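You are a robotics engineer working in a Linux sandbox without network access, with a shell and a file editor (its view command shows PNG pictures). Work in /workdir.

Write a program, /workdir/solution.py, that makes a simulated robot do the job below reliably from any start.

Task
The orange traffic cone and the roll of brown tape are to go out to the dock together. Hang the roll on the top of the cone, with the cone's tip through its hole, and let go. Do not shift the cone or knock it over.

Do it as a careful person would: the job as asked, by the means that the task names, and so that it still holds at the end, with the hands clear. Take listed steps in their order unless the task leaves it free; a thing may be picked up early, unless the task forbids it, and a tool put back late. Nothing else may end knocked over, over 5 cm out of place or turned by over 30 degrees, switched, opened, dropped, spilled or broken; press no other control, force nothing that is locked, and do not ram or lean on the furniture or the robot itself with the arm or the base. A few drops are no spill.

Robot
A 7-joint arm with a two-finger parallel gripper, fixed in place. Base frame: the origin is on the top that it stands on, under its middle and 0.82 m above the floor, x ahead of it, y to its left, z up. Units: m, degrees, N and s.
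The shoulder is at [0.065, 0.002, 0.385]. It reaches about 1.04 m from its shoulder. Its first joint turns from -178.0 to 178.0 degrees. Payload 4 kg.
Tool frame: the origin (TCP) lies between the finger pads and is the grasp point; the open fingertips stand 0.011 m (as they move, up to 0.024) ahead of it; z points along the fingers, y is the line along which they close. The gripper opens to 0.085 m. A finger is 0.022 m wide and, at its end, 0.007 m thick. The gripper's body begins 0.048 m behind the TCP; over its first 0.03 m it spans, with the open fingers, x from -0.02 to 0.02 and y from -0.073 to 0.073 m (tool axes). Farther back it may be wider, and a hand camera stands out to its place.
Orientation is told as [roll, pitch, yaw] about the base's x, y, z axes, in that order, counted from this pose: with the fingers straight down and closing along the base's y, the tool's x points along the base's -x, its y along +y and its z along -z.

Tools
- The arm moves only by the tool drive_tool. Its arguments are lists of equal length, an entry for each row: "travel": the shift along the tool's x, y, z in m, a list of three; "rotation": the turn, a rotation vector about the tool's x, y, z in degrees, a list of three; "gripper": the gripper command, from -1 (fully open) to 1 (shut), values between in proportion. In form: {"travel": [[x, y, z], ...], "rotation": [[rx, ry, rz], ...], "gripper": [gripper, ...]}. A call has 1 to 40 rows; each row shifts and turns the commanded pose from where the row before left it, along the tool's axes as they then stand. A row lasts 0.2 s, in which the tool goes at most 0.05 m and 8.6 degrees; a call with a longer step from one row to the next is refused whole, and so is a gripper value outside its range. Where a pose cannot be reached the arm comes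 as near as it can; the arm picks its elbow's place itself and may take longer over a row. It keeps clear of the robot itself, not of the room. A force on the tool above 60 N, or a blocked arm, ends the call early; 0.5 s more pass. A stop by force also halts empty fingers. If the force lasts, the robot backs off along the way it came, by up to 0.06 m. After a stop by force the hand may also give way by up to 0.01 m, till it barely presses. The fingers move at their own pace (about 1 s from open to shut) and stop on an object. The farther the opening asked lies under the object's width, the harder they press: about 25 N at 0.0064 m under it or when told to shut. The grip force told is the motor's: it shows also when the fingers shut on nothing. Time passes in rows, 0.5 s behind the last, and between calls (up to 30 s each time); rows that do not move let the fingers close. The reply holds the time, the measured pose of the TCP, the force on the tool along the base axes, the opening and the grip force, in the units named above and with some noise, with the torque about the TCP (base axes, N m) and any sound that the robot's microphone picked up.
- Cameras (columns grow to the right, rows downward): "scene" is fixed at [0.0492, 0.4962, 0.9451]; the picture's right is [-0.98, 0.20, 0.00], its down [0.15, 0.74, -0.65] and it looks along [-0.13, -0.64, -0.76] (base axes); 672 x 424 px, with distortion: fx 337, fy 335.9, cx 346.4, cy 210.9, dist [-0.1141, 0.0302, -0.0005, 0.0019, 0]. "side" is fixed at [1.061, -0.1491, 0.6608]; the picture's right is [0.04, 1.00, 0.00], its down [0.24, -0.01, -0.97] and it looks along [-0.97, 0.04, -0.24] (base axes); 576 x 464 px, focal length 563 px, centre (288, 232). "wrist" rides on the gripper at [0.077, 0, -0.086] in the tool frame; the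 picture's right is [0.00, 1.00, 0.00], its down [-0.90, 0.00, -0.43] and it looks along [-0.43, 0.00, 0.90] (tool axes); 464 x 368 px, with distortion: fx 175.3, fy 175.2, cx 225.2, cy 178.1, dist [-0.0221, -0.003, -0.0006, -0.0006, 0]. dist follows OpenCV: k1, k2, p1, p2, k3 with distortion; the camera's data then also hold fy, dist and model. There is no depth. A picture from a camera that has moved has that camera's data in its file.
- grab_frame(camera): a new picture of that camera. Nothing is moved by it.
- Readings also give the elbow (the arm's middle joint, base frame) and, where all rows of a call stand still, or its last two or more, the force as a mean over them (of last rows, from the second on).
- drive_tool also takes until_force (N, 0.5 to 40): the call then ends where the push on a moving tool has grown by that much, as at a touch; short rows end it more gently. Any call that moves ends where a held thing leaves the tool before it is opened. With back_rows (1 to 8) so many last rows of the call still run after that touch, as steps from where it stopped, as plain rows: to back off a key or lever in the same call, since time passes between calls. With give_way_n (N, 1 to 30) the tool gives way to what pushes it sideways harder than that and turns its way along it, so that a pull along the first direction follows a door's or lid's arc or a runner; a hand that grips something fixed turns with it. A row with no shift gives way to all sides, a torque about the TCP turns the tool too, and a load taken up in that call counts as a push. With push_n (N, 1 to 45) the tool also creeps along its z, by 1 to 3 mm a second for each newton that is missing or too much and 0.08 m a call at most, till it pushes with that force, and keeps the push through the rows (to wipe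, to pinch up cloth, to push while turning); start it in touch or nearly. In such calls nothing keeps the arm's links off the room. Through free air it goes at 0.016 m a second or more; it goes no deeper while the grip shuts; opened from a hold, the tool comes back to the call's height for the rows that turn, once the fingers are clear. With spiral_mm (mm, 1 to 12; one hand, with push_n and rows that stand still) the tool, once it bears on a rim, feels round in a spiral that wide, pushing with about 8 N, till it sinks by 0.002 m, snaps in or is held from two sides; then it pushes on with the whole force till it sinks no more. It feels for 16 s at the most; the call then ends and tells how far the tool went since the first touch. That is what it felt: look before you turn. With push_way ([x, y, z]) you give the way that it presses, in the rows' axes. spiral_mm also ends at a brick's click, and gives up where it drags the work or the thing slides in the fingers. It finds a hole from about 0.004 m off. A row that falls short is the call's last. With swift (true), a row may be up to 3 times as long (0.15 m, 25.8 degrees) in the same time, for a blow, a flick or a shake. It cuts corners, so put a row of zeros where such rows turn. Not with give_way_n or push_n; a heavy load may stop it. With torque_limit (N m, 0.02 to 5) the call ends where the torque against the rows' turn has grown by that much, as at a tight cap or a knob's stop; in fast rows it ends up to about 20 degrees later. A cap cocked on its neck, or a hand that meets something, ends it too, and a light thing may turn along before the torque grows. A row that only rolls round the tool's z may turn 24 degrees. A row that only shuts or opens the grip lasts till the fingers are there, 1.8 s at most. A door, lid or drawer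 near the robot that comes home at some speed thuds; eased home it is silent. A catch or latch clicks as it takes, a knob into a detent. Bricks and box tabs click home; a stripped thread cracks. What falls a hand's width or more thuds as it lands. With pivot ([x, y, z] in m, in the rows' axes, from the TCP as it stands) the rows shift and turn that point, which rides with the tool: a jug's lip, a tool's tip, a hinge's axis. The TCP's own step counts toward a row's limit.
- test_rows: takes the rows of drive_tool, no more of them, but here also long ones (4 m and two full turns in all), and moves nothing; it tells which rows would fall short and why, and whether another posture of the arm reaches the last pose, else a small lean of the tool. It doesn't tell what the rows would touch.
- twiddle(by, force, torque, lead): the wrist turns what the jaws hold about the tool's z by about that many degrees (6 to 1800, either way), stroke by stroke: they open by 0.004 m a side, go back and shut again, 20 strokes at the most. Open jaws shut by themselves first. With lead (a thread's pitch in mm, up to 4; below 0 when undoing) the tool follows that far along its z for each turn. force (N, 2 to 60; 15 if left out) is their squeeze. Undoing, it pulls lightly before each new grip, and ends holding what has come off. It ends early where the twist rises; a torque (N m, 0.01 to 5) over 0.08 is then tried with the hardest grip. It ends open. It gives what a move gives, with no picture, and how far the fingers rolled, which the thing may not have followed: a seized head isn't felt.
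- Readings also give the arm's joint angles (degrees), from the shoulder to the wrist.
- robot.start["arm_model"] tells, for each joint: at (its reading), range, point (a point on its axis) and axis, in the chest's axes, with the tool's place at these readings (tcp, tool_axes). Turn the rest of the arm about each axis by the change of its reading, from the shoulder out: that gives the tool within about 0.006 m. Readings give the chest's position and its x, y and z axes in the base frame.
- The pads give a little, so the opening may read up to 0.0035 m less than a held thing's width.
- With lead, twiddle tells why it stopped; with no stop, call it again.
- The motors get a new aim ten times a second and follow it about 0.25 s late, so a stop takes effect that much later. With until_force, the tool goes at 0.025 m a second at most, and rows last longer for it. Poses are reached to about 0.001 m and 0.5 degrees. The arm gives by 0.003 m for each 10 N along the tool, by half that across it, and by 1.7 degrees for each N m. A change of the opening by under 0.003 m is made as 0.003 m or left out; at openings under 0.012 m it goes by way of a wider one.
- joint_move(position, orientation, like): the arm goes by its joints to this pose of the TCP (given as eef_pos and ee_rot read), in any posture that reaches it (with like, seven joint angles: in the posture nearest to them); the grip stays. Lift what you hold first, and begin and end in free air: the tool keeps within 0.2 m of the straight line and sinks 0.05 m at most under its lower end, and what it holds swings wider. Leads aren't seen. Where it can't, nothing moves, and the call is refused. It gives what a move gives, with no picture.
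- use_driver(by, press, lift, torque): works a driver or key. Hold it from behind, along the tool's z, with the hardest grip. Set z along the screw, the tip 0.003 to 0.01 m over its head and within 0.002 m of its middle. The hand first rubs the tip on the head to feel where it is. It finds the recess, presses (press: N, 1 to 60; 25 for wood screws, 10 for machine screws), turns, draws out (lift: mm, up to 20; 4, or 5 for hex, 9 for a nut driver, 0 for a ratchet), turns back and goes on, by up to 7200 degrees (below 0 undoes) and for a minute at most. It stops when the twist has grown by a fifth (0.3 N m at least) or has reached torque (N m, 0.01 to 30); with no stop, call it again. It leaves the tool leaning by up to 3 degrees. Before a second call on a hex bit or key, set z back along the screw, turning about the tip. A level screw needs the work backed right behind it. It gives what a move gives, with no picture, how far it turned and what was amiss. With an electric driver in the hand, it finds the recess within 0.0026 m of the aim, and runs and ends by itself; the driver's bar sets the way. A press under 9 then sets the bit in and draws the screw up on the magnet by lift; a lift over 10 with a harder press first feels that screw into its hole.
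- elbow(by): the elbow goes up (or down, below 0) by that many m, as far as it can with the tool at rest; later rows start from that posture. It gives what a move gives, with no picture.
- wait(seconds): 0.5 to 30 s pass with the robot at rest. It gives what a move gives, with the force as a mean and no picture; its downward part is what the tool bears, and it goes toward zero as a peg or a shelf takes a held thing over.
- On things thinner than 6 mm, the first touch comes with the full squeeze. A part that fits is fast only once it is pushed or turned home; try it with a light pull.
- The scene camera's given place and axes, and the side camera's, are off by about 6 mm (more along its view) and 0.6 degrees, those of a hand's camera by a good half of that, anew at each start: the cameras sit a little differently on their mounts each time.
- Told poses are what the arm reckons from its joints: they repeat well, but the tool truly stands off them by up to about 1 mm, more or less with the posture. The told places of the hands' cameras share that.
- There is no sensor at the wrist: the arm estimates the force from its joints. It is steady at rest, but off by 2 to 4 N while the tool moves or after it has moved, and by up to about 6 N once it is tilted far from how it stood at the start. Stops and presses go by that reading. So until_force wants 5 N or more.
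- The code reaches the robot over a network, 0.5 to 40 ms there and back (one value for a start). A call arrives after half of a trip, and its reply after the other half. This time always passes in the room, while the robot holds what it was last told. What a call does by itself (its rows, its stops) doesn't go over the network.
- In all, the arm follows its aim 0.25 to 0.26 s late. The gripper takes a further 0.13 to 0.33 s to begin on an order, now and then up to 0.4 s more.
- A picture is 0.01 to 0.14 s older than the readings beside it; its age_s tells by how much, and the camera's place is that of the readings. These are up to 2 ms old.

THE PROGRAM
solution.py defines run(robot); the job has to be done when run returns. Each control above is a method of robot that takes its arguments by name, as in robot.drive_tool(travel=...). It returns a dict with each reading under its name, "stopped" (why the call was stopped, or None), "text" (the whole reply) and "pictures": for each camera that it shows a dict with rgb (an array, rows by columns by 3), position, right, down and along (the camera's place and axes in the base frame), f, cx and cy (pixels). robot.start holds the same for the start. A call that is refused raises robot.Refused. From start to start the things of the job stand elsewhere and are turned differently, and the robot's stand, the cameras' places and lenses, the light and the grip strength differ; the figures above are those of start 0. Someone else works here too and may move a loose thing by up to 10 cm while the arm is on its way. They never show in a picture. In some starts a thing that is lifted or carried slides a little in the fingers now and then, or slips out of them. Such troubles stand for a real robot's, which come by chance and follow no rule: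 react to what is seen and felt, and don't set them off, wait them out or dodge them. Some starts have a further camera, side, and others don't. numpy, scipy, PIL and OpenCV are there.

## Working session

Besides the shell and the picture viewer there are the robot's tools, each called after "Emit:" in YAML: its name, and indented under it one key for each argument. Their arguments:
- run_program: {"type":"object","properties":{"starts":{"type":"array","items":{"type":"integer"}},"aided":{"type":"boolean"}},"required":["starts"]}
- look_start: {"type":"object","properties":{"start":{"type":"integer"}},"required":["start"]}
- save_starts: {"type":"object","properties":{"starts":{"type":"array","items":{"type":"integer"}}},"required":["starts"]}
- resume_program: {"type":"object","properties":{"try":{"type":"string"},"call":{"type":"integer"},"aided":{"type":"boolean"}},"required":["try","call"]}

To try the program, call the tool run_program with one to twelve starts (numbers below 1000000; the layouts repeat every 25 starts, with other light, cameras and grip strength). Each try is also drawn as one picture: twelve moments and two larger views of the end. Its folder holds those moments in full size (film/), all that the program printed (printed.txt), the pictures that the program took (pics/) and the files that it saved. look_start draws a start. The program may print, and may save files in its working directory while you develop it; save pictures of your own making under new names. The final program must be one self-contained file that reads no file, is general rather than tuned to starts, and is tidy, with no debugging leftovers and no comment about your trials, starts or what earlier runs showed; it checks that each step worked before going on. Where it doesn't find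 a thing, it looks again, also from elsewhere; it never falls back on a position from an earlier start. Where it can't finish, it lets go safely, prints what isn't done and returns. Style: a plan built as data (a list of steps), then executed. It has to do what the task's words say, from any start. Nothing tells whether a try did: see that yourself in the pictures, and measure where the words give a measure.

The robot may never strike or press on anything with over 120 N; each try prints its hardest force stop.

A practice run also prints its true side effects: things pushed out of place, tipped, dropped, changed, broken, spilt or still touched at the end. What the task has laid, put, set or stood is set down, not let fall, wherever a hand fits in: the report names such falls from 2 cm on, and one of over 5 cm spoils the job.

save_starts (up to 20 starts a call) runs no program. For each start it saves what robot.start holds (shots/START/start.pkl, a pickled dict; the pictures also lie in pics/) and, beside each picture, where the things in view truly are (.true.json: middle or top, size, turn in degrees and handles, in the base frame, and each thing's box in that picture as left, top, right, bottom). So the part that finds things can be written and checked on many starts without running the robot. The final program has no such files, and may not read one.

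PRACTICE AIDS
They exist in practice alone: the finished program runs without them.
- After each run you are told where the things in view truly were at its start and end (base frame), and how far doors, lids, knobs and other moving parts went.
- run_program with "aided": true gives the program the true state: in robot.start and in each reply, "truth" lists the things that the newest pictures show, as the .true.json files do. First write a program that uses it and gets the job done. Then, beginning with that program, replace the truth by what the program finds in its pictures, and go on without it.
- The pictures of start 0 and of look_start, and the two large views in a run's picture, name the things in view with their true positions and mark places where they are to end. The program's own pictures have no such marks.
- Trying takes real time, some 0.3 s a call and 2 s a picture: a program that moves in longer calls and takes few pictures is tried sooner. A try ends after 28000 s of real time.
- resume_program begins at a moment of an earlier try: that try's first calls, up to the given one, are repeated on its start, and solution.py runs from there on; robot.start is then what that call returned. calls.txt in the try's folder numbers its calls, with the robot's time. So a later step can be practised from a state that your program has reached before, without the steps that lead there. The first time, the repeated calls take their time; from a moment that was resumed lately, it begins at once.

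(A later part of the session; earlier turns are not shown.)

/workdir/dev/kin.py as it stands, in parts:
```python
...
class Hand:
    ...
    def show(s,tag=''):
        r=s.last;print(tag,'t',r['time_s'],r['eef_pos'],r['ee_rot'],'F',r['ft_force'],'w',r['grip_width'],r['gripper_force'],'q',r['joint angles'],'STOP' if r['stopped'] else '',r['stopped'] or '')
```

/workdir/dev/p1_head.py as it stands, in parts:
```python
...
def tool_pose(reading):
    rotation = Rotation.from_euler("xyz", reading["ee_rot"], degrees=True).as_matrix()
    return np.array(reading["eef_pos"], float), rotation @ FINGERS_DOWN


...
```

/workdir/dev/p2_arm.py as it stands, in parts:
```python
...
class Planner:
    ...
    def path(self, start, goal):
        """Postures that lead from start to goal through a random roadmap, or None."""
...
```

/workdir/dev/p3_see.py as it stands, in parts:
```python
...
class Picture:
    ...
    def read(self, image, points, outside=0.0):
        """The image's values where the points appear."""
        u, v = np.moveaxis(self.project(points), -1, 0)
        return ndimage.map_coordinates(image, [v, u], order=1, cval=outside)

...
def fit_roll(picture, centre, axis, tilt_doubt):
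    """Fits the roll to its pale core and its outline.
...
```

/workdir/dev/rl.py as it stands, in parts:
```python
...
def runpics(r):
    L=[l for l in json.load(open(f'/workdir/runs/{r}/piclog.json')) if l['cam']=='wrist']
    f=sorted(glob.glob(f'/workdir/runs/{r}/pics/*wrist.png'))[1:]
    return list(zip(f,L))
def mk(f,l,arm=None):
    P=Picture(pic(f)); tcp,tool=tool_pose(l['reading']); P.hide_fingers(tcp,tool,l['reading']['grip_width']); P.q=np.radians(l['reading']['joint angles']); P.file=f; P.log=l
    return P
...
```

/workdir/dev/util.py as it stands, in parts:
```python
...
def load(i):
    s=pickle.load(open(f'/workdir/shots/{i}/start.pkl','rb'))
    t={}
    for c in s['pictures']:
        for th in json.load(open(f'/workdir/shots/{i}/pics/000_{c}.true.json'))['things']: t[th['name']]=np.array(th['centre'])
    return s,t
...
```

```bash
cd /workdir/dev; cat p4_job.py hook.py; cat ld.py rl.py show.py util.py
```

```text
# ---------------------------------------------------------------- the job

class Job:
    """The steps of the job and what they have found out."""

    def __init__(self, robot):
        self.robot = robot
        self.arm = Arm(robot.start)
        self.room = Room(self.arm)
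        self.planner = Planner(self.arm, self.room)
        self.hand = Hand(robot, self.arm, self.planner)
        self.camera_shift = np.zeros(3)
        self.viewpoints = []
        self.roll, self.roll_axis = None, UP
        self.last_seen = []
        self.grasp, self.failed_grasps = None, []
        self.lifted_pose = None
        self.toward_hand = None

        tcp, tool = self.hand.pose
        wrist = Picture(robot.start["pictures"]["wrist"])
        self.camera_place, self.camera_axes = tool.T @ (wrist.position - tcp), wrist.axes @ tool

    # -- looking

    def picture(self, camera="wrist"):
        data = self.robot.grab_frame(camera=camera)["pictures"][camera]
        if camera != "wrist":
            return Picture(data)
        tcp, tool = self.hand.pose
        picture = Picture(data, tool @ self.camera_shift)
        picture.hide_fingers(tcp, tool, self.hand.opening)
        return picture

    def all_pictures(self):
        return [self.picture(camera) for camera in self.robot.start["pictures"]]

    def look_at(self, target, heights, pans=()):
        """Brings the hand camera over a point and returns a picture, and one more for each pan."""
        aim = unit(self.camera_axes[2] - 0.15 * self.camera_axes[1])
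        frame = np.column_stack([self.camera_axes[0], np.cross(aim, self.camera_axes[0]), aim])
        toward_base = unit((self.arm.points[0] - target) * [1, 1, 0])
        offsets = [np.zeros(3)] + [r * heading(angle) for r in (0.12, 0.25, 0.4) for angle in range(0, 360, 45)]
        ways, costs = [], []
        for height, offset in ((height, offset) for height in heights for offset in offsets):
            eye = np.r_[target[:2], height] + offset
            sight = np.linspace(eye, target, 30)[:-3]
            gap = self.room.gap_to_stand(sight).min()
            if self.room.cone is not None:
                gap = min(gap, self.room.gap_to_cone(sight).min())
            along = unit(target - eye)
            for angle in range(0, 360, 45):
                right = unit(np.cross(along, heading(angle)))
                down = np.cross(along, right)
                tool = np.column_stack([right, down, along]) @ frame.T
                tcp = eye - tool @ self.camera_place
                ways.append(([tcp] + [tcp + np.array(pan) @ self.camera_axes[:2] @ tool.T for pan in pans], tool))
                repeats = sum(max(np.sum(tool * seen) - 1, 0) for place, seen in self.viewpoints
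                              if np.linalg.norm(place - tcp) < 0.25)
                costs.append(5 * np.linalg.norm(offset) + 40 * max(0.06 - gap, 0) + 2 * abs(height - heights[0])
                             + 0.5 * max(down @ toward_base, 0) + 0.5 * repeats)
        choice = self.planner.choose(ways, self.hand.joints, costs, tries=4)
        if choice is None:
            return []
        self.travel(choice[1])
        self.viewpoints.append(self.hand.pose)
        pictures = [self.picture()]
        for place in ways[choice[0]][0][1:]:
            self.hand.glide(place, step=0.03)
            pictures.append(self.picture())
        return pictures

    def places_around(self):
        """Points all round the stand, the nearest to the hand first."""
        places = [0.55 * heading(angle) for angle in range(-135, 136, 45)]
        return sorted(places, key=lambda place: np.linalg.norm(place - self.hand.pose[0]))

    def survey(self, target):
        """Maps the goods round a point; returns the roll's rough centre and axis if it lies in view."""
        pictures = self.look_at(target * [1, 1, 0], heights=(0.6, 0.52, 0.68), pans=PANS)
        if not pictures:
            return None
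        relief = Relief(pictures)
        self.room.take_in(relief)
        for axes, least in (([UP], 1.4), (tilted_axes(25), 1.0)):
            matches = [(score, centre, axis) for axis in axes for score, centre
                       in best_places(roll_scores, pictures, relief.centres(half_height(axis)), axis)[:1]]
            score, centre, axis = max(matches, key=lambda match: match[0], default=(0, None, None))
            self.note('survey', score, centre, axis)  # DEV
            if score > least:
                return centre, axis
        return None

    def see_lying_roll(self, reach):
        """Updates the roll's pose from a new picture; returns how far off the old one was."""
        picture = self.picture()
        seen = locate_roll(picture, self.roll, self.roll_axis, reach)
        self.note('roll', seen)  # DEV
        if seen is None:
            raise Setback("the roll is not where it was", resume="find the roll")
        centre, axis = seen
        if abs(centre[2] - ROLL_HEIGHT / 2) < 0.014 and angle_between(axis, UP) < 6:
            centre, axis = fit_roll(picture, centre, UP, tilt_doubt=0.5)[0], UP
            rise = (centre[2] - ROLL_HEIGHT / 2) * UP
            self.camera_shift -= self.hand.pose[1].T @ rise
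            centre = centre - rise
        moved = np.linalg.norm(centre - self.roll) + ROLL_OUTER * np.linalg.norm(axis - self.roll_axis)
        self.roll, self.roll_axis = centre, axis
        return moved

    def see_held_roll(self, picture):
        """Measures how the roll sits in the fingers."""
        tcp, tool = self.hand.pose
        centre, axis = self.room.load
        seen = locate_roll(picture, tcp + tool @ centre, tool @ axis, reach=0.018)
        self.note('roll', seen)  # DEV
        if seen is None:
            self.hand.set_opening(0.0)
            self.check_grip()
            raise Setback("the roll cannot be made out in the fingers", resume="find the roll")
        self.room.load = tool.T @ (seen[0] - tcp), tool.T @ seen[1]
        return seen

    # -- moving

    def check_grip(self, resume="find the roll"):
        if self.room.load is not None and self.hand.opening < ROLL_WALL / 2:
            self.room.load = None
            self.last_seen = [self.hand.pose[0]]
            raise Setback("the roll slipped out of the fingers", resume=resume)

    def travel(self, goal):
        for posture in self.hand.legs(goal):
            before = self.hand.joints
            try:
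                self.hand.swing(posture)
            except self.robot.Refused as refusal:
                self.room.stand_margin += 0.01
                raise Setback(f"the move was refused: {refusal}") from refusal
            self.check_grip()
            if self.hand.reading["stopped"]:
                self.hand.swing(before)
                self.room.forget_goods()
                raise Setback("the arm met something on its way",
                              resume="find the roll" if self.room.load is None else None)

    def grasp_pose(self, outward, side, slant):
        outward = unit(outward - (outward @ self.roll_axis) * self.roll_axis)
        return wall_grasp(self.roll, self.roll_axis, outward, side, slant)

    def grasp_cost(self, end, outward, side, slant):
        """Prefers the best slant, free room for the outer finger, and grasps unlike those that failed."""
        crowding = max(0.05 - self.room.gap_to_goods(self.roll + [0.095 * outward + 0.04 * end])[0], 0)
        likeness = sum(max(outward @ other, 0) + max(side * other_side * (outward @ other), 0)
                       for other, other_side, _ in self.failed_grasps)
        return 0.1 * abs(slant - SLANTS[0]) + 40 * crowding + 1.5 * likeness

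    def way_up(self):
        """Shifts that lift the roll, first drawing it out from under the stand's plate if need be."""
        away = (self.roll - np.clip(self.roll, PLATE_LOW, PLATE_HIGH)) * [1, 1, 0]
        missing = ROLL_OUTER + 0.012 - np.linalg.norm(away)
        pull = missing * unit(away) if missing > 0 and away.any() and self.roll[2] < PLATE_LOW[2] else np.zeros(3)
        return [0.007 * UP, 0.007 * UP + pull, HOVER * UP + pull]

    def hanging_pose(self, height, toward_hand, back=0.0):
        """Tool pose that holds the roll on the cone's axis at a height, or that far back from it."""
        centre, axis = self.room.load
        outward = unit(np.cross(np.cross(axis, -centre), axis))
        lean = turn(np.cross(UP, toward_hand), LEAN)
        tool = (lean @ np.column_stack([toward_hand, UP, np.cross(toward_hand, UP)])
                @ np.array([outward, axis, np.cross(outward, axis)]))
        place = self.room.cone + height * UP + OFF_CENTRE * toward_hand - back * unit(tool[:, 0] * [1, 1, 0])
        return place - tool @ centre, tool

    def release_height(self, toward_hand):
        """The roll's height when the inner finger is as far down beside the tip as it fits."""
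        tcp, tool = self.hanging_pose(SEAT_HEIGHT, toward_hand)
        fingertip = tcp[2] + FINGER_REACH * tool[2, 2] - FINGER_HALF_WIDTH * abs(tool[2, 0])
        return SEAT_HEIGHT + max(CONE_HEIGHT - FINGER_DIP - fingertip, 0.003)

    def set_roll_down(self):
        """Puts a held roll back where it was lifted."""
        if self.room.load is None:
            return
        joints, tcp, tool = self.lifted_pose
        self.travel(joints)
        self.hand.glide(tcp, tool)
        self.hand.glide(tcp - HOVER * UP, step=0.005, until_force=7)
        self.hand.set_opening(APPROACH_OPENING)
        self.room.load = None
        self.hand.glide(self.hand.pose[0] + HOVER * self.roll_axis)

    # -- steps

    def find_cone(self):
        self.room.cone = None
        feet, pictures = bench_places(0.0), self.all_pictures()
        guesses = [place for _, place in best_places(cone_scores, pictures, feet)[:1]]
        for target in [None] + guesses + self.places_around():
            if target is not None:
                pictures += self.look_at(target + 0.2 * UP, heights=(0.72, 0.8))
            for score, place in best_places(cone_scores, pictures, feet)[:1]:
                self.note('coarse cone', score, place)  # DEV
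                if score > 0.7:
                    self.room.cone = place
                    return
        raise Setback("the cone is nowhere to be seen")

    def find_roll(self):
        self.set_roll_down()
        if self.hand.command > -1:
            self.hand.set_opening(FULL_OPENING)
        matches = best_places(roll_scores, self.all_pictures(), bench_places(ROLL_HEIGHT / 2))
        self.note('coarse roll', *matches[0])  # DEV
        likely = [place for score, place in matches if score > 0.8]
        possible = [place for score, place in matches[:2] if 0.4 < score <= 0.8]
        for target in likely + self.last_seen + possible + self.places_around():
            seen = self.survey(target)
            if seen is not None:
                self.roll, self.roll_axis = seen
                self.last_seen = [self.roll]
                return
        raise Setback("the roll is nowhere to be seen")

    def reach_over_roll(self):
        grasps = [(end, outward, side, slant) for end in (self.roll_axis, -self.roll_axis) if end[2] > -0.2
                  for outward in spokes(end, 24) if outward[2] > -0.4 for side in (1, -1) for slant in SLANTS]
        ways = []
        for end, *grasp in grasps:
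            tcp, tool = wall_grasp(self.roll, end, *grasp)
            ways.append((tcp + np.array([HOVER * end, HOVER / 2 * end, *self.way_up()]), tool))
        choice = self.planner.choose(ways, self.hand.joints, [self.grasp_cost(*grasp) for grasp in grasps],
                                     at_bench=True, at_cone=self.roll[2] > SEAT_HEIGHT - 0.02)
        if choice is None:
            raise Setback("no clear way to the roll is known", resume="find the roll")
        self.roll_axis, *self.grasp = grasps[choice[0]]
        self.note('grasp', *self.grasp, self.planner.last, np.degrees(choice[1]))  # DEV
        self.hand.set_opening(APPROACH_OPENING)
        self.travel(choice[1])
        if self.see_lying_roll(reach=0.15) > 0.025:
            raise Setback("the roll lies otherwise than planned for")

    def straddle_wall(self):
        hover = self.hand.pose
        try:
            for height, reach in ((0.035, 0.12), (0.0, 0.015)):
                tcp, tool = self.grasp_pose(*self.grasp)
                if self.hand.glide(tcp + height * self.roll_axis, tool, step=0.005, until_force=8):
                    self.failed_grasps.append(self.grasp)
                    raise Setback("the hand met something on its way down", resume="reach over the roll")
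                if self.see_lying_roll(reach) > 0.012:
                    raise Setback("the roll has moved", resume="reach over the roll")
        except Setback:
            self.hand.glide(*hover)
            raise
        self.hand.glide(*self.grasp_pose(*self.grasp))

    def grip_wall(self):
        self.hand.set_opening(0.0)
        tcp, tool = self.hand.pose
        if not ROLL_WALL - 0.004 < self.hand.opening < ROLL_WALL + 0.010:
            self.failed_grasps.append(self.grasp)
            self.hand.set_opening(APPROACH_OPENING)
            self.hand.glide(tcp + HOVER * self.roll_axis)
            raise Setback("the fingers did not shut on the wall", resume="find the roll")
        self.room.load = tool.T @ (self.roll - tcp), tool.T @ self.roll_axis
        self.failed_grasps = []

    def lift_roll(self):
        start = self.hand.pose[0]
        for shift in self.way_up():
            if np.linalg.norm(start + shift - self.hand.pose[0]) > 0.003:
                self.hand.glide(start + shift, step=0.012)
        self.check_grip()
        self.lifted_pose = self.hand.joints, *self.hand.pose
        self.see_held_roll(self.picture())

    def carry_to_cone(self):
        headings = [heading(angle) for angle in range(0, 360, 10)]
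        ways = []
        for toward in headings:
            stations = [(VIEW_HEIGHT, VIEW_BACK), (VIEW_HEIGHT, VIEW_BACK / 2), (ABOVE_HEIGHT, 0),
                        (self.release_height(toward), 0), (VIEW_HEIGHT, 0)]
            poses = [self.hanging_pose(height, toward, back) for height, back in stations]
            ways.append(([tcp for tcp, _ in poses], poses[0][1]))
        choice = self.planner.choose(ways, self.hand.joints, tries=40, at_cone=True)
        if choice is None:
            raise Setback("the cone's tip is out of reach with this grasp", resume="find the roll")
        self.toward_hand = headings[choice[0]]
        self.note('place', self.toward_hand, self.planner.last, np.degrees(choice[1]))  # DEV
        self.travel(choice[1])

    def sight_cone(self):
        picture = self.picture()
        roll = self.see_held_roll(picture)
        feet = self.room.cone + lattice(around(0.15, 0.004), around(0.15, 0.004), [0.0]).reshape(-1, 3)
        guess = feet[np.argmax(cone_scores(picture, feet))]
        place, agreeing = fit_cone(picture, guess, (0.016, 0.008, 0.004, 0.002), roll)
        self.note('cone', guess, place, agreeing, fit_cone.last)  # DEV
        if agreeing < 30:
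            self.find_cone()
            raise Setback("the cone's tip was not where expected", resume="carry the roll to the cone")
        moved, self.room.cone = np.linalg.norm(place - self.room.cone), place
        if moved > 0.04:
            raise Setback("the cone stands elsewhere than planned for", resume="carry the roll to the cone")

    def thread_tip(self):
        """Lowers the roll in stages, lining the hole up with the tip after each."""
        self.hand.glide(*self.hanging_pose(VIEW_HEIGHT - 0.01, self.toward_hand))
        self.check_grip(resume="draw the hand back")
        try:
            for height in (ABOVE_HEIGHT, ENTERED_HEIGHT):
                self.lower_to(height)
                picture = self.picture()
                roll = self.see_held_roll(picture)
                place, agreeing = fit_cone(picture, self.room.cone, (0.005, 0.003, 0.002), roll)
                self.note('cone', place, agreeing, fit_cone.last)  # DEV
                if agreeing < 15:
                    raise Setback("the tip does not show in the hole", resume="carry the roll to the cone")
                self.room.cone = place
                self.hand.glide(*self.hanging_pose(height, self.toward_hand))
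                self.check_grip()
            self.lower_to(self.release_height(self.toward_hand))
        except Setback as setback:
            if self.room.load is None:
                setback.resume = "draw the hand back"
            else:
                self.hand.glide(self.hand.pose[0] + (VIEW_HEIGHT - ENTERED_HEIGHT) * UP, step=0.008)
            raise

    def lower_to(self, height):
        tcp, tool = self.hanging_pose(height, self.toward_hand)
        self.hand.glide(tcp, tool, step=0.004, until_force=7)
        self.check_grip()
        self.note('lowered', height, self.hand.pose[0] - tcp, self.hand.reading['ft_force'], self.hand.reading['stopped'], peek=height < 0.465)  # DEV
        if self.hand.pose[0][2] - tcp[2] > 0.005:
            raise Setback("the roll caught on the tip", resume="carry the roll to the cone")

    def let_go(self):
        self.hand.set_opening(self.hand.opening + 0.004)
        self.room.load = None
        self.note('open', self.hand.reading['ft_force'], self.hand.opening, peek=True)  # DEV

    def draw_back(self):
        leaning = turn(np.cross(UP, self.toward_hand), LEAN) @ UP
        self.hand.glide(self.hand.pose[0] + 0.025 * leaning + 0.001 * self.toward_hand, step=0.005)
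        self.hand.glide(self.hand.pose[0] + 0.07 * UP)

    def check_result(self):
        seat = self.room.cone + SEAT_HEIGHT * UP
        seen = locate_roll(self.picture(), seat + 0.005 * UP, UP, reach=0.03)
        self.note('roll', seen)  # DEV
        if seen is None:
            raise Setback("the roll is not on the cone", resume="find the roll")
        if np.linalg.norm(seen[0] - seat) > 0.014:
            self.roll, self.roll_axis = seen
            raise Setback("the roll is stuck on the tip", resume="reach over the roll")

    def clear_hand(self):
        tcp, tool = self.hand.pose
        self.hand.glide(tcp - 0.06 * tool[:, 2])


Step = namedtuple("Step", "name action tries")

PLAN = [
    Step("find the cone", Job.find_cone, 2),
    Step("find the roll", Job.find_roll, 4),
    Step("reach over the roll", Job.reach_over_roll, 12),
    Step("straddle its wall", Job.straddle_wall, 8),
    Step("grip the wall", Job.grip_wall, 4),
    Step("lift the roll", Job.lift_roll, 8),
    Step("carry the roll to the cone", Job.carry_to_cone, 8),
    Step("sight the cone's tip", Job.sight_cone, 6),
    Step("thread the tip through the hole", Job.thread_tip, 6),
    Step("let go", Job.let_go, 1),
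    Step("draw the hand back", Job.draw_back, 1),
    Step("check the result", Job.check_result, 6),
    Step("clear the hand", Job.clear_hand, 1),
]


def run(robot):
    job = Job(robot)
    names = [step.name for step in PLAN]
    index, failures = 0, Counter()
    while index < len(PLAN):
        step = PLAN[index]
        try:
            step.action(job)
            index += 1
        except (Setback, robot.Refused) as setback:
            print(f"{step.name}: {setback}")
            failures[step.name] += 1
            if failures[step.name] >= step.tries:
                return give_up(job, step)
            index = names.index(getattr(setback, "resume", None) or step.name)
    print("Done: the roll hangs on the cone.")


def give_up(job, step):
    try:
        job.set_roll_down()
    except (Setback, job.robot.Refused) as setback:
        print(f"set the roll down: {setback}")
    print(f"Not done: could not {step.name}, so the roll may not hang on the cone.")


# ---- development hooks
import json as _json
np.set_printoptions(precision=4, suppress=True, linewidth=200)
class _Spy:
    def __init__(s, robot):
        s._r = robot; s.start = robot.start; s.Refused = robot.Refused; s.T = {}; s.log = []; s.last = robot.start; s.n = 0
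        s.take(robot.start)
    def take(s, r):
        for t in r.get('truth') or []: s.T[t['name']] = t
    def __getattr__(s, name):
        f = getattr(s._r, name)
        def call(**k):
            try: r = f(**k); s.n += 1
            except s.Refused:
                print('   REFUSED', name, s.last['eef_pos'], s.last['joint angles'], '->', {a: np.round(b, 3).tolist() for a, b in k.items()}); raise
            if name == 'joint_move':
                d = np.abs(np.array(k['like']) - r['joint angles']).max(); dt = r['time_s'] - s.last['time_s']
                if d > 6 and abs(r['joint angles'][1]) > 12: print('   OFF', s.n, np.round(k['like']), r['joint angles'], 'from', s.last['joint angles'])
            if name == 'grab_frame':
                s.take(r); s.log.append(dict(taken=r.get('taken'), cam=k['camera'], truth=r.get('truth'), reading={a: s.last[a] for a in ('eef_pos', 'ee_rot', 'grip_width', 'joint angles')}, step=_Spy.step))
                _json.dump(s.log, open('piclog.json', 'w'), default=str)
            else:
                s.last = r
                extra = [l for l in r['text'].split('\n') if l.split(':')[0] not in r and l.strip()] + ['%s: %s' % (a, r[a]) for a in r if 'sound' in a or 'hear' in a]
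                if extra: print('   !', s.n, name, r.get('time_s'), r.get('eef_pos'), r.get('grip_width'), ' / '.join(extra)[:200])
            return r
        return call
def _note(self, tag, *a, peek=False):
    s = self.robot
    if peek and s.T: s.grab_frame(camera='wrist')
    out = [np.round(x, 4) if not isinstance(x, (str, type(None))) else x for x in a] if tag != 'roll' else []
    tr = ''
    if tag == 'roll':
        out = ['share %.2f/%d' % locate_roll.last, 'w', self.hand.opening] + (['NONE'] if a[0] is None else [a[0][0], 'tilt %.0f' % angle_between(a[0][1], UP)])
    if 'tape roll' in s.T and 'traffic cone' in s.T:
        r, c = np.array(s.T['tape roll']['centre']), np.array(s.T['traffic cone']['centre'])
        if tag == 'roll': tr = 'ERR %s true tilt %s' % ((1e3 * (a[0][0] - r)).round(1) if a[0] else r, s.T['tape roll']['tilt'])
        elif tag == 'cone': tr = 'ERR %s' % (1e3 * (a[-3][:2] - c[:2])).round(1)
        elif tag == 'survey': tr = 'true %s %s' % (r, s.T['tape roll']['tilt'])
        elif peek: tr = 'roll-cone %s z %s tilt %s cone %s %s' % ((1e3 * (r - c)[:2]).round(), r[2], s.T['tape roll']['tilt'], c[:2], s.T['traffic cone']['tilt'])
    if _VERBOSE or tag in ('grasp', 'place', 'survey') or (tag == 'roll' and locate_roll.last[0] < 0.7): print('  ', s.n, tag, *out, tr)
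    print('  ', s.n, '%.0fs' % s.last['time_s'], tag, *out, tr, file=_LOG, flush=True)
_VERBOSE = False
_LOG = open('notes.txt', 'w')
Job.note = _note
def _wrap(name, f):
    def g(job):
        _Spy.step = name; return f(job)
    return g
for _i, _s in enumerate(PLAN): PLAN[_i] = _s._replace(action=_wrap(_s[0], _s[1]))
_Spy.step = ''
_run = run
def run(robot): _run(_Spy(robot))
import sys; sys.path.insert(0,'/workdir/dev')
from util import *
exec(''.join(open('/workdir/dev/'+f).read() for f in ('p1_head.py','p2_arm.py','p3_see.py','p4_job.py')))
np.set_printoptions(precision=3,suppress=True,linewidth=200)
import glob,json
def runpics(r):
    L=[l for l in json.load(open(f'/workdir/runs/{r}/piclog.json')) if l['cam']=='wrist']
    f=sorted(glob.glob(f'/workdir/runs/{r}/pics/*wrist.png'))[1:]
    return list(zip(f,L))
def mk(f,l,arm=None):
    P=Picture(pic(f)); tcp,tool=tool_pose(l['reading']); P.hide_fingers(tcp,tool,l['reading']['grip_width']); P.q=np.radians(l['reading']['joint angles']); P.file=f; P.log=l
    return P
def triplets(r):
    a=runpics(r);out=[]
    for i in range(len(a)-2):
        p=[np.array(x[1]['reading']['eef_pos']) for x in a[i:i+3]]
        if abs(np.linalg.norm(p[1]-p[0])-.07)<.004 and abs(np.linalg.norm(p[2]-p[0])-.07)<.004 and a[i][1]['step'].startswith('find'): out.append(a[i:i+3])
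    return out
exec(open('/workdir/dev/ld.py').read());exec(open('/workdir/dev/rl.py').read())
def tile(r,k,scale=1.0,maps=False):
    f,l=runpics(r)[k];P=mk(f,l);im=pic(f)['rgb'][...,::-1].copy()
    if maps: im=(np.dstack([P.hidden*.5,P.brown,P.orange])*255).astype(np.uint8)
    im=cv2.resize(im,None,fx=scale,fy=scale,interpolation=cv2.INTER_CUBIC)
    cv2.putText(im,f'{r} {k} {l["step"][:8]}',(4,14),0,.5,(0,255,255));return im
def idx(r,step): return [k for k,(f,l) in enumerate(runpics(r)) if l['step'].startswith(step)]
def sheet(ims,cols,out='/tmp/a.png'):
    while len(ims)%cols: ims.append(ims[0]*0)
    cv2.imwrite(out,np.vstack([np.hstack(ims[i:i+cols]) for i in range(0,len(ims),cols)]))
import pickle,json,numpy as np,cv2
def load(i):
    s=pickle.load(open(f'/workdir/shots/{i}/start.pkl','rb'))
    t={}
    for c in s['pictures']:
        for th in json.load(open(f'/workdir/shots/{i}/pics/000_{c}.true.json'))['things']: t[th['name']]=np.array(th['centre'])
    return s,t
def proj(p,X):
    X=np.asarray(X,float)-p['position']
    z=X@p['along'];x=X@p['right']/z;y=X@p['down']/z
    if 'dist' in p:
        k1,k2,p1,p2,k3=p['dist'];r=x*x+y*y;g=1+k1*r+k2*r*r+k3*r**3
        x,y=x*g+2*p1*x*y+p2*(r+2*x*x),y*g+p1*(r+2*y*y)+2*p2*x*y
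    return np.stack([p['f']*x+p['cx'],p.get('fy',p['f'])*y+p['cy']],-1)
def pic(path):
    p=json.load(open(path.replace('.png','.json')))
    p={k:(np.array(v) if isinstance(v,list) else v) for k,v in p.items()}
    p['rgb']=cv2.imread(path)[:,:,::-1].copy();return p
```

```bash
cd /workdir; ls runs; cat runs/013_start2/notes.txt; echo; cat runs/013_start5/notes.txt; python3 - <<'E'
import json
L=json.load(open('/workdir/runs/013_start2/piclog.json'))
print(json.dumps(L[-1])[:1500])
E
```

```text
003_start1
004_start1
005_start1
006_start0
006_start1
006_start15
007_start11
007_start12
007_start13
007_start25
007_start4
007_start6
008_start6
009_start6
010_start6
011_start6
012_start6
013_start0
013_start11
013_start12
013_start13
013_start2
013_start5
   3 0s coarse cone 1.3976 [0.336 0.014 0.   ] 
   6 0s coarse roll 1.3052 [0.686 0.126 0.024] 
   14 11s survey 1.576 [0.6814 0.128  0.024 ] [0. 0. 1.] true [0.677 0.129 0.024] 0
   14 11s grasp [0.3158 0.9488 0.    ] -1 30.0 [ 0.0585 38.6512  0.6626] [ 53.6866  59.9662  53.5961  89.6979 -51.4905  29.3139  -4.6072] 
   18 23s roll share 0.76/1 w 0.0485 [0.6741 0.1302 0.0259] tilt 2 ERR [-2.9  1.2  1.9] true tilt 0
   20 26s roll share 0.97/1 w 0.0485 [0.7155 0.2171 0.024 ] tilt 0 ERR [-1.5  0.1 -0. ] true tilt 0
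   21 28s grasp [0.0594 0.9982 0.    ] -1 30.0 [ 0.0701 34.3583  0.0334] [ 52.084   59.7487  45.6343  81.1009 -46.4925  28.7494   0.4074] 
   24 31s roll share 0.80/1 w 0.0485 [0.7145 0.2171 0.0242] tilt 2 ERR [-2.5  0.1  0.2] true tilt 0
   26 35s roll share 0.79/1 w 0.0485 [0.7148 0.2164 0.0243] tilt 1 ERR [-2.2 -0.6  0.3] true tilt 0
   28 37s roll share 0.59/1 w 0.0485 [0.7158 0.2168 0.0242] tilt 0 ERR [-1.2 -0.2  0.2] true tilt 0
   33 43s roll share 0.78/1 w 0.0228 [0.7148 0.2186 0.1252] tilt 2 ERR [-2.2 -0.4 -0.8] true tilt 0
   33 43s place [-0.6428  0.766   0.    ] [ 0.08   23.891   0.3623] [ 23.6082 -43.7124  15.3296 105.3853   2.3964  87.8765  25.5353] 
   39 53s roll share 0.65/1 w 0.0228 [ 0.2369 -0.0378  0.5535] tilt 8 ERR [-10.1   9.2  17.5] true tilt 5
   39 53s cone [0.332 0.022 0.   ] [0.3272 0.0192 0.    ] 67 [-0.3444  0.0837] ERR [-1.8 -1.8]
   41 57s lowered 0.502 [-0.0002  0.0001  0.0076] [-1.1 -0.2 -1.5] stopped in row 6: the force on the tool changed by as much as was asked; the commanded pose now lies on the row's line, as far along as the tool got 
   42 59s place [-0.5    0.866  0.   ] [ 0.0692 27.0731  0.0532] [ 17.6255 -41.2119   0.4338 109.3081   9.3016  86.581   12.4463] 
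   45 62s roll share 0.88/1 w 0.0228 [ 0.2368 -0.0491  0.5208] tilt 16 ERR [-2.2 -0.1  0.8] true tilt 15
   45 62s cone [0.3272 0.0192 0.    ] [0.3271 0.0201 0.    ] 91 [-0.5632  0.1674] ERR [-1.9 -0.9]
   47 66s lowered 0.502 [-0.0008 -0.0003  0.0006] [-0.5  0.9  0.1] None 
   48 66s roll share 0.00/50 w 0.0228 NONE ERR [0.326 0.023 0.502] true tilt 5
   62 89s coarse roll 1.0982 [0.714 0.224 0.024] 
   69 98s survey 1.6151 [0.715  0.2227 0.024 ] [0. 0. 1.] true [0.718 0.219 0.024] 0
   69 98s grasp [ 0.5506  0.8348 -0.    ] -1 30.0 [ 0.0796 22.721   0.1261] [ 46.8445  65.6027  36.2944  57.7213  -6.9015  48.8451 -63.1705] 
   73 106s roll share 0.73/1 w 0.0485 [0.715  0.2204 0.0233] tilt 1 ERR [-3.   1.4 -0.7] true tilt 0
   75 110s roll share 0.79/1 w 0.0485 [0.7157 0.2201 0.0243] tilt 1 ERR [-2.3  1.1  0.3] true tilt 0
   77 112s roll share 0.62/1 w 0.0485 [0.7158 0.2203 0.0238] tilt 1 ERR [-2.2  1.3 -0.2] true tilt 0
   82 118s roll share 0.76/1 w 0.0223 [0.7158 0.2229 0.1245] tilt 2 ERR [-1.2  0.9 -0.5] true tilt 0
   82 118s place [-0.5    0.866  0.   ] [ 0.0796 22.7825  0.373 ] [ 55.854  -45.813    2.8463 106.2195  19.3792  94.2175 -22.5351] 
   88 128s roll share 0.56/1 w 0.0223 [ 0.2205 -0.0138  0.554 ] tilt 8 ERR [-8.5 12.2 19. ] true tilt 4
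   88 128s cone [0.3271 0.0201 0.    ] [0.3264 0.0203 0.    ] 68 [-0.329   0.0992] ERR [-2.6 -0.7]
   90 131s lowered 0.502 [-0.001   0.0005  0.0088] [-0.7  0.9 -1.4] stopped in row 6: the force on the tool changed by as much as was asked; the commanded pose now lies on the row's line, as far along as the tool got 
   91 134s place [-0.5    0.866  0.   ] [ 0.0752 20.4652  0.0605] [ 56.8912 -41.9719   2.5015 109.6645  24.3848  96.5348 -19.475 ] 
   94 138s roll share 0.96/1 w 0.0223 [ 0.2376 -0.0508  0.521 ] tilt 16 ERR [-1.4 -0.8  1. ] true tilt 16
   94 138s cone [0.3304 0.0203 0.    ] [0.3273 0.0201 0.    ] 91 [-0.5042  0.1025] ERR [-1.7 -0.9]
   96 141s lowered 0.502 [-0.0001 -0.     -0.0005] [ 0.1 -0.7 -0.7] None 
   97 141s roll share 0.89/1 w 0.0223 [0.3258 0.0231 0.5017] tilt 6 ERR [-2.2 -0.9  0.7] true tilt 6
   97 141s cone [0.3268 0.0204 0.    ] 46 [-0.1405  0.1583] ERR [-2.2 -0.6]
   99 145s lowered 0.47 [ 0.0001 -0.0002  0.    ] [-1.3  0.5 -1.2] None 
   100 145s roll share 0.00/50 w 0.0223 NONE ERR [0.327 0.025 0.469] true tilt 5
   115 168s coarse roll 1.0758 [0.714 0.224 0.024] 
   122 177s survey 1.6341 [0.7222 0.224  0.024 ] [0. 0. 1.] true [0.719 0.221 0.024] 0
   122 177s grasp [-0.8942 -0.4476  0.    ] 1 30.0 [ 0.0776 22.2588  0.1826] [ 44.967   65.1751  32.4336  56.8019   0.9203  63.6363 -93.4076] 
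   126 184s roll share 1.00/1 w 0.048 [0.7188 0.2236 0.0229] tilt 1 ERR [-0.2  2.6 -1.1] true tilt 0
   128 188s roll share 1.00/1 w 0.048 [0.7186 0.2236 0.0245] tilt 1 ERR [-0.4  2.6  0.5] true tilt 0
   130 191s roll share 1.00/1 w 0.048 [0.7183 0.2236 0.0243] tilt 1 ERR [-0.7  2.6  0.3] true tilt 0
   135 196s roll share 1.00/1 w 0.0209 [0.7182 0.2236 0.125 ] tilt 0 ERR [-0.8  1.6  0. ] true tilt 1
   135 196s place [-0.1736 -0.9848  0.    ] [ 0.0813 23.2073  0.3683] [ 47.2303 -47.4867   3.6786 107.2438  21.0804  93.3971 -42.3324] 
   140 205s roll share 0.87/1 w 0.0209 [0.2174 0.0291 0.5345] tilt 7 ERR [-1.6  0.1  0.5] true tilt 6
   140 205s cone [0.3308 0.0204 0.    ] [0.3271 0.0215 0.    ] 73 [-0.4961  0.1026] ERR [-1.9  0.5]
   142 209s lowered 0.502 [-0.     -0.0004  0.    ] [ 0.8 -0.4 -1.3] None 
   143 209s roll share 0.76/1 w 0.0209 [0.3266 0.0174 0.5019] tilt 7 ERR [-1.4 -0.6 -0.1] true tilt 6
   143 209s cone [0.3266 0.0208 0.    ] 48 [-0.1167  0.1166] ERR [-2.4 -0.2]
   145 212s lowered 0.47 [ 0.0009  0.0009 -0.0002] [-0.7  0.1 -1.2] None 
   146 212s roll share 0.76/1 w 0.0209 [0.3269 0.0176 0.4701] tilt 5 ERR [-2.1 -0.4  0.1] true tilt 5
   146 212s cone [0.3266 0.0203 0.    ] 51 [-0.1519  0.19  ] ERR [-2.4 -0.7]
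   149 215s lowered 0.4479 [-0.0002  0.0004 -0.0005] [-0.3 -0.3 -0.8] None roll-cone [-1. -4.] z 0.447 tilt 5 cone [0.329 0.021] 0
   151 217s open [-0.4 -0.7  0.8] 0.0252 roll-cone [-2. -2.] z 0.429 tilt 5 cone [0.329 0.021] 0
   154 220s roll share 1.00/1 w 0.0252 [0.3245 0.0185 0.4296] tilt 1 ERR [-2.5 -0.5  0.6] true tilt 5

   3 0s coarse cone 1.2027 [0.301 0.021 0.   ] 
   6 0s coarse roll 1.517 [0.728 0.126 0.024] 
   14 11s survey 1.5949 [0.7244 0.1193 0.024 ] [0. 0. 1.] true [0.73  0.12  0.024] 0
   14 11s grasp [-0.8942 -0.4476  0.    ] 1 30.0 [ 0.0605 29.7217  0.3558] [ 47.269   65.3494  52.1578  71.7356 -20.3243  52.9126 -71.9336] 
   19 23s roll share 1.00/1 w 0.0484 [0.7317 0.1262 0.019 ] tilt 0 ERR [ 1.7  6.2 -5. ] true tilt 0
   21 27s roll share 0.00/44 w 0.0484 NONE ERR [0.747 0.214 0.024] true tilt 0
   26 33s coarse roll 0.8538 [0.749 0.217 0.024] 
   33 40s survey 1.5967 [0.7523 0.2231 0.024 ] [0. 0. 1.] true [0.747 0.214 0.024] 0
   33 40s grasp [-0.7479 -0.6638  0.    ] 1 30.0 [ 0.0671 25.0954  0.1157] [ 49.2083  67.1225  48.4862  62.486  -18.2283  53.1801 -66.8631] 
   37 48s roll share 1.00/1 w 0.0484 [0.7471 0.2193 0.0239] tilt 1 ERR [ 0.1  5.3 -0.1] true tilt 0
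   39 51s roll share 0.95/1 w 0.0484 [0.7475 0.2183 0.0249] tilt 0 ERR [0.5 4.3 0.9] true tilt 0
   41 54s roll share 0.95/1 w 0.0484 [0.7473 0.2181 0.0235] tilt 1 ERR [ 0.3  4.1 -0.5] true tilt 0
   46 61s roll share 0.93/1 w 0.0229 [0.7435 0.22   0.1236] tilt 1 ERR [-0.5  4.   0.6] true tilt 0
   46 61s place [-0.1736 -0.9848  0.    ] [ 0.0762 22.1294  0.3787] [ 38.5165 -48.1037  -0.6993 106.808   17.2746  94.8443 -39.8528] 
   52 71s roll share 0.34/49 w 0.0229 NONE ERR [0.195 0.031 0.535] true tilt 5
   66 93s coarse roll 1.0235 [0.742 0.217 0.024] 
   74 104s survey 1.6405 [0.7542 0.2208 0.024 ] [0. 0. 1.] true [0.742 0.215 0.024] 0
   74 104s grasp [-0.7479 -0.6638  0.    ] 1 30.0 [ 0.066  25.0038  0.2081] [ 48.818   67.1179  48.2747  62.3029 -18.0475  53.12   -66.7604] 
   79 114s roll share 1.00/1 w 0.0484 [0.7428 0.2204 0.0236] tilt 1 ERR [ 0.8  5.4 -0.4] true tilt 0
   81 118s roll share 0.97/1 w 0.0484 [0.7425 0.2197 0.024 ] tilt 1 ERR [ 0.5  4.7 -0. ] true tilt 0
   83 120s roll share 0.94/1 w 0.0484 [0.7423 0.2189 0.0241] tilt 0 ERR [0.3 3.9 0.1] true tilt 0
   88 125s roll share 0.89/1 w 0.0231 [0.7394 0.2211 0.1253] tilt 1 ERR [-0.6  4.1  0.3] true tilt 0
   88 125s place [-0.1736 -0.9848  0.    ] [ 0.0785 21.8051  0.3738] [ 37.5164 -47.5213   0.2177 106.1449  16.4597  95.1949 -38.1359] 
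   93 134s roll share 0.89/1 w 0.0231 [0.191  0.0319 0.5349] tilt 7 ERR [-3.   0.9 -0.1] true tilt 5
   93 134s cone [0.305 0.021 0.   ] [0.3024 0.0199 0.    ] 77 [-0.5733  0.2204] ERR [-3.6  2.9]
   95 138s lowered 0.502 [-0.0009  0.0002  0.0002] [ 0.2  1.3 -1.1] None 
   96 138s roll share 0.84/1 w 0.0231 [0.3009 0.0165 0.5022] tilt 5 ERR [-3.1  1.5  0.2] true tilt 5
   96 138s cone [0.3029 0.0186 0.    ] 46 [0.0105 0.1818] ERR [-3.1  1.6]
   98 141s lowered 0.47 [-0.0004  0.0003  0.0003] [-1.9  1.3 -0.7] None 
   99 141s roll share 0.79/1 w 0.0231 [0.3018 0.0153 0.4704] tilt 6 ERR [-3.2  1.3  0.4] true tilt 6
   99 141s cone [0.3027 0.0182 0.    ] 47 [-0.1008  0.1146] ERR [-3.3  1.2]
   102 144s lowered 0.4477 [ 0.0005 -0.0013 -0.0008] [-0.6  4.2 -1.4] None roll-cone [-1. -5.] z 0.447 tilt 6 cone [0.306 0.017] 0
   104 145s open [-1.1  2.   0.8] 0.0275 roll-cone [ 0. -2.] z 0.429 tilt 5 cone [0.306 0.017] 0
   107 148s roll share 0.95/1 w 0.0275 [0.3022 0.0163 0.4306] tilt 3 ERR [-3.8  1.3  0.6] true tilt 5
{"taken": "", "cam": "wrist", "truth": [{"name": "tape roll", "centre": [0.327, 0.019, 0.429], "size": [0.111, 0.111, 0.048], "yaw": -119.0, "tilt": 5, "foot_top_z": [0.4, 0.459]}, {"name": "traffic cone", "centre": [0.329, 0.021, 0.23], "size": [0.27, 0.27, 0.46], "yaw": 147.0, "tilt": 0, "foot_top_z": [0.0, 0.46]}], "reading": {"eef_pos": [0.3164, -0.0337, 0.5719], "ee_rot": [-6.3, 31.1, 174.9], "grip_width": 0.0252, "joint angles": [57.6, -39.2, 20.9, 103.9, 28.8, 84.5, -36.6]}, "step": "check the result"}
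```

```bash
cd /workdir/dev; cat > held.py <<'E'
exec(open('/workdir/dev/show.py').read())
import os,time
def dataset(steps=('lift','sight','thread'),runs=None):
    D=[]
    for r in runs or sorted(os.listdir('/workdir/runs')):
        if not os.path.exists(f'/workdir/runs/{r}/piclog.json') or r[:3] in('008','009','010','011','012'): continue
        for k,(f,l) in enumerate(runpics(r)):
            if not l['step'].startswith(steps): continue
            t={x['name']:x for x in l['truth'] or []}
            if 'tape roll' not in t: continue
            D.append((r,k,f,l,t))
    return D
E
cat > t1.py <<'E'
exec(open('/workdir/dev/held.py').read())
D=dataset();print(len(D))
for r,k,f,l,t in D:
    if l['reading']['grip_width']<.012: continue
    P=mk(f,l);tcp,tool=tool_pose(l['reading']);c=np.array(t['tape roll']['centre'])
    best=None
    t0=time.time()
    for a in (15,25,35,45):
        ax=tool@np.array([np.sin(np.radians(a)),0,-np.cos(np.radians(a))])
        fit=fit_roll(P,c,ax,8)
        if best is None or fit[2]>best[2]: best=fit
    cc=tool.T@(best[0]-tcp);ax=tool.T@best[1]
    print(r,k,l['step'][:6],'w',l['reading']['grip_width'],'share %.2f'%best[2],'err',(1e3*(best[0]-c)).round(1),'tool',(1e3*cc).round(1),ax.round(2),'%.2fs'%((time.time()-t0)/4))
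E
python3 t1.py
```

```text
53
006_start0 10 lift t w 0.0232 share 0.91 err [ 3.2 -1.9 -1.5] tool [-12.9 -46.6  32.2] [ 0.47  0.02 -0.88] 0.06s
006_start0 11 sight  w 0.0232 share 0.98 err [ 0.8  3.5 -3. ] tool [-12.6 -46.7  32.8] [ 0.48  0.01 -0.88] 0.06s
006_start1 9 lift t w 0.0213 share 1.00 err [-0.9 -2.1 -2. ] tool [-12.4  44.3  35.4] [ 0.48 -0.01 -0.87] 0.06s
006_start1 10 sight  w 0.0213 share 0.91 err [-2.2 -1.  -1.8] tool [-12.5  44.3  35.1] [ 0.47 -0.01 -0.88] 0.06s
006_start15 10 lift t w 0.0216 share 0.76 err [ 0.1  0.5 -5.2] tool [-13.9  43.3  38.4] [ 0.49 -0.04 -0.87] 0.06s
006_start15 11 sight  w 0.0216 share 0.86 err [-0.7  0.9 -5.7] tool [-14.1  42.9  38. ] [ 0.49 -0.01 -0.87] 0.06s
007_start12 22 lift t w 0.0224 share 0.76 err [ 4.5  0.7 -0.9] tool [ -6.7 -43.9  36. ] [ 0.5   0.02 -0.87] 0.07s
007_start12 23 sight  w 0.0224 share 0.84 err [ 4.2 -1.   0.3] tool [ -6.  -43.8  35.6] [ 0.48  0.01 -0.87] 0.06s
007_start25 7 lift t w 0.0236 share 0.96 err [-0.6 -1.   1.6] tool [ -9.2 -44.7  31.4] [ 0.48  0.03 -0.87] 0.06s
007_start25 8 sight  w 0.0236 share 0.81 err [-0.4 -0.5  2.2] tool [ -9.5 -44.5  30.9] [ 0.49  0.01 -0.87] 0.06s
007_start4 7 lift t w 0.0216 share 0.69 err [-2.4 -3.3 -0.4] tool [-10.7  40.8  34.4] [ 0.47 -0.04 -0.88] 0.09s
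007_start4 8 sight  w 0.0216 share 0.82 err [-2.4  4.1  1.6] tool [-9.4 40.2 33.5] [ 0.48 -0.   -0.88] 0.08s
007_start6 21 lift t w 0.023 share 0.70 err [-1.9  3.9 -2.8] tool [-15.4  43.5  33.2] [ 0.49 -0.03 -0.87] 0.06s
007_start6 29 lift t w 0.023 share 0.90 err [-2.7  3.5 -2. ] tool [-15.6  43.2  33.3] [ 0.48 -0.03 -0.88] 0.06s
007_start6 30 sight  w 0.0222 share 0.83 err [-1.8  3.7 -2.6] tool [-14.8  43.5  35.6] [ 0.43 -0.03 -0.9 ] 0.07s
013_start0 8 lift t w 0.0232 share 0.96 err [ 1.1 -3.8 -1.5] tool [-12.7 -46.3  33.1] [ 0.47  0.03 -0.88] 0.06s
013_start0 9 sight  w 0.0232 share 0.89 err [ 0.5  4.2 -2.3] tool [-13.3 -46.9  32.9] [ 0.49 -0.   -0.87] 0.06s
013_start0 10 thread w 0.0232 share 0.76 err [ 0.2  3.7 -1.9] tool [-13.  -46.7  32.6] [ 0.49  0.01 -0.87] 0.07s
013_start0 11 thread w 0.0232 share 0.87 err [ 0.6  4.7 -2.3] tool [-13.4 -46.8  33.2] [ 0.49  0.01 -0.87] 0.06s
013_start0 12 thread w 0.0232 share 0.82 err [ 0.3  4.4 -2.6] tool [-13. -47.  33.] [ 0.48 -0.   -0.87] 0.08s
013_start11 15 lift t w 0.0216 share 0.89 err [-2.8  0.5 -8.7] tool [-17.8 -44.4  40.3] [ 0.5  -0.   -0.87] 0.07s
013_start11 16 sight  w 0.0216 share 0.78 err [-2.2 -0.  -9.2] tool [-15.8 -44.3  43.4] [ 0.43 -0.   -0.9 ] 0.06s
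013_start11 17 thread w 0.0216 share 0.89 err [-2.8 -0.9 -9.2] tool [-16.  -44.4  43.6] [ 0.43 -0.01 -0.9 ] 0.07s
013_start11 18 thread w 0.0216 share 0.94 err [-3.3 -0.6 -9. ] tool [-16.2 -44.8  43.7] [ 0.43 -0.01 -0.9 ] 0.07s
013_start11 19 thread w 0.0216 share 0.96 err [-3.3 -0.7 -7.8] tool [-15.6 -44.5  43.2] [ 0.43 -0.02 -0.9 ] 0.07s
013_start12 10 lift t w 0.0236 share 0.98 err [2.  3.2 1.1] tool [-12.1  44.5  31. ] [ 0.66 -0.01 -0.76] 0.07s
013_start12 11 sight  w 0.0236 share 1.00 err [0.8 2.5 1.1] tool [-12.6  44.5  31.5] [ 0.66 -0.01 -0.75] 0.07s
013_start13 8 lift t w 0.0231 share 0.64 err [1.1 0.2 4.3] tool [ -8.4 -42.9  28.4] [ 0.49  0.01 -0.87] 0.07s
013_start13 9 sight  w 0.0231 share 0.82 err [ 2.2 -1.4  6.4] tool [ -7.9 -43.2  28.1] [ 0.48  0.01 -0.88] 0.07s
013_start13 10 thread w 0.0231 share 0.75 err [ 3.4 -1.5  6.9] tool [ -7.3 -42.4  28. ] [ 0.48 -0.02 -0.88] 0.08s
013_start13 11 thread w 0.0231 share 0.84 err [ 3.8 -1.6  7.3] tool [ -7.6 -42.1  27.3] [ 0.48 -0.03 -0.88] 0.08s
013_start13 12 thread w 0.0231 share 0.84 err [ 3.1 -1.3  6.9] tool [ -7.6 -42.4  27.8] [ 0.48 -0.02 -0.88] 0.09s
013_start2 10 lift t w 0.0228 share 0.80 err [-2.2 -0.4  1.8] tool [-11.3  44.2  30.2] [ 0.49 -0.03 -0.87] 0.06s
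013_start2 11 sight  w 0.0228 share 0.96 err [-2.1 -1.3  2.5] tool [-10.6  44.7  29.6] [ 0.48 -0.02 -0.87] 0.06s
013_start2 12 sight  w 0.0228 share 0.85 err [-2.2  0.3  3.1] tool [-9.9 44.3 28.5] [ 0.46 -0.04 -0.89] 0.07s
013_start2 13 thread w 0.0228 share 0.96 err [-1.2 -0.5  2.9] tool [-9.9 44.7 28.8] [ 0.47 -0.03 -0.88] 0.07s
013_start2 21 lift t w 0.0223 share 0.82 err [-1.1  1.   1.9] tool [-11.3  43.7  29.5] [ 0.49 -0.03 -0.87] 0.08s
013_start2 22 sight  w 0.0223 share 0.91 err [-1.9 -0.3  2.3] tool [-11.4  44.2  29.4] [ 0.48 -0.01 -0.87] 0.06s
013_start2 23 sight  w 0.0223 share 0.96 err [-1.3 -0.2  3.1] tool [-10.6  44.2  27.3] [ 0.49 -0.02 -0.87] 0.07s
013_start2 24 thread w 0.0223 share 0.89 err [-2.2 -0.6  3.1] tool [-10.1  44.3  27.2] [ 0.49 -0.02 -0.87] 0.07s
013_start2 25 thread w 0.0223 share 0.87 err [-2.  -1.1  3.1] tool [-10.2  44.1  27.4] [ 0.49 -0.02 -0.87] 0.07s
013_start2 33 lift t w 0.0209 share 1.00 err [-0.8  1.6  1.9] tool [-11.5 -45.8  30.9] [ 0.5  -0.   -0.86] 0.07s
013_start2 34 sight  w 0.0209 share 0.91 err [-1.6 -0.1  2.4] tool [-11.  -45.8  31.1] [ 0.51  0.01 -0.86] 0.06s
013_start2 35 thread w 0.0209 share 0.82 err [-1.5 -0.8  1.9] tool [-11.2 -45.4  31.4] [ 0.51  0.02 -0.86] 0.07s
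013_start2 36 thread w 0.0209 share 0.76 err [-2.1 -0.7  2.2] tool [-10.8 -44.9  30.9] [ 0.51  0.01 -0.86] 0.07s
013_start2 37 thread w 0.0209 share 0.80 err [-2.3  0.2  2. ] tool [-11.2 -45.4  31.1] [ 0.51  0.02 -0.86] 0.07s
013_start5 14 lift t w 0.0229 share 0.93 err [-0.6  3.9 -3.4] tool [-15.7 -45.4  34.6] [ 0.5   0.02 -0.86] 0.07s
013_start5 15 sight  w 0.0229 share 0.87 err [-3.7  1.5 -4.5] tool [-15.7 -45.1  35.1] [ 0.51  0.03 -0.86] 0.07s
013_start5 23 lift t w 0.0231 share 0.89 err [-0.6  4.  -3.5] tool [-15.4 -45.4  35.6] [ 0.49  0.02 -0.87] 0.06s
013_start5 24 sight  w 0.0231 share 0.83 err [-3.   1.5 -4.2] tool [-15.3 -45.2  35.6] [ 0.5   0.02 -0.86] 0.08s
013_start5 25 thread w 0.0231 share 0.85 err [-3.   1.9 -3.7] tool [-15.2 -45.   35.4] [ 0.5   0.01 -0.86] 0.06s
013_start5 26 thread w 0.0231 share 0.82 err [-3.2  1.5 -3.2] tool [-15.1 -44.8  35. ] [ 0.5   0.   -0.87] 0.07s
013_start5 27 thread w 0.0231 share 0.84 err [-2.2  1.6 -3.3] tool [-15.  -44.8  34.8] [ 0.5   0.   -0.87] 0.07s
```

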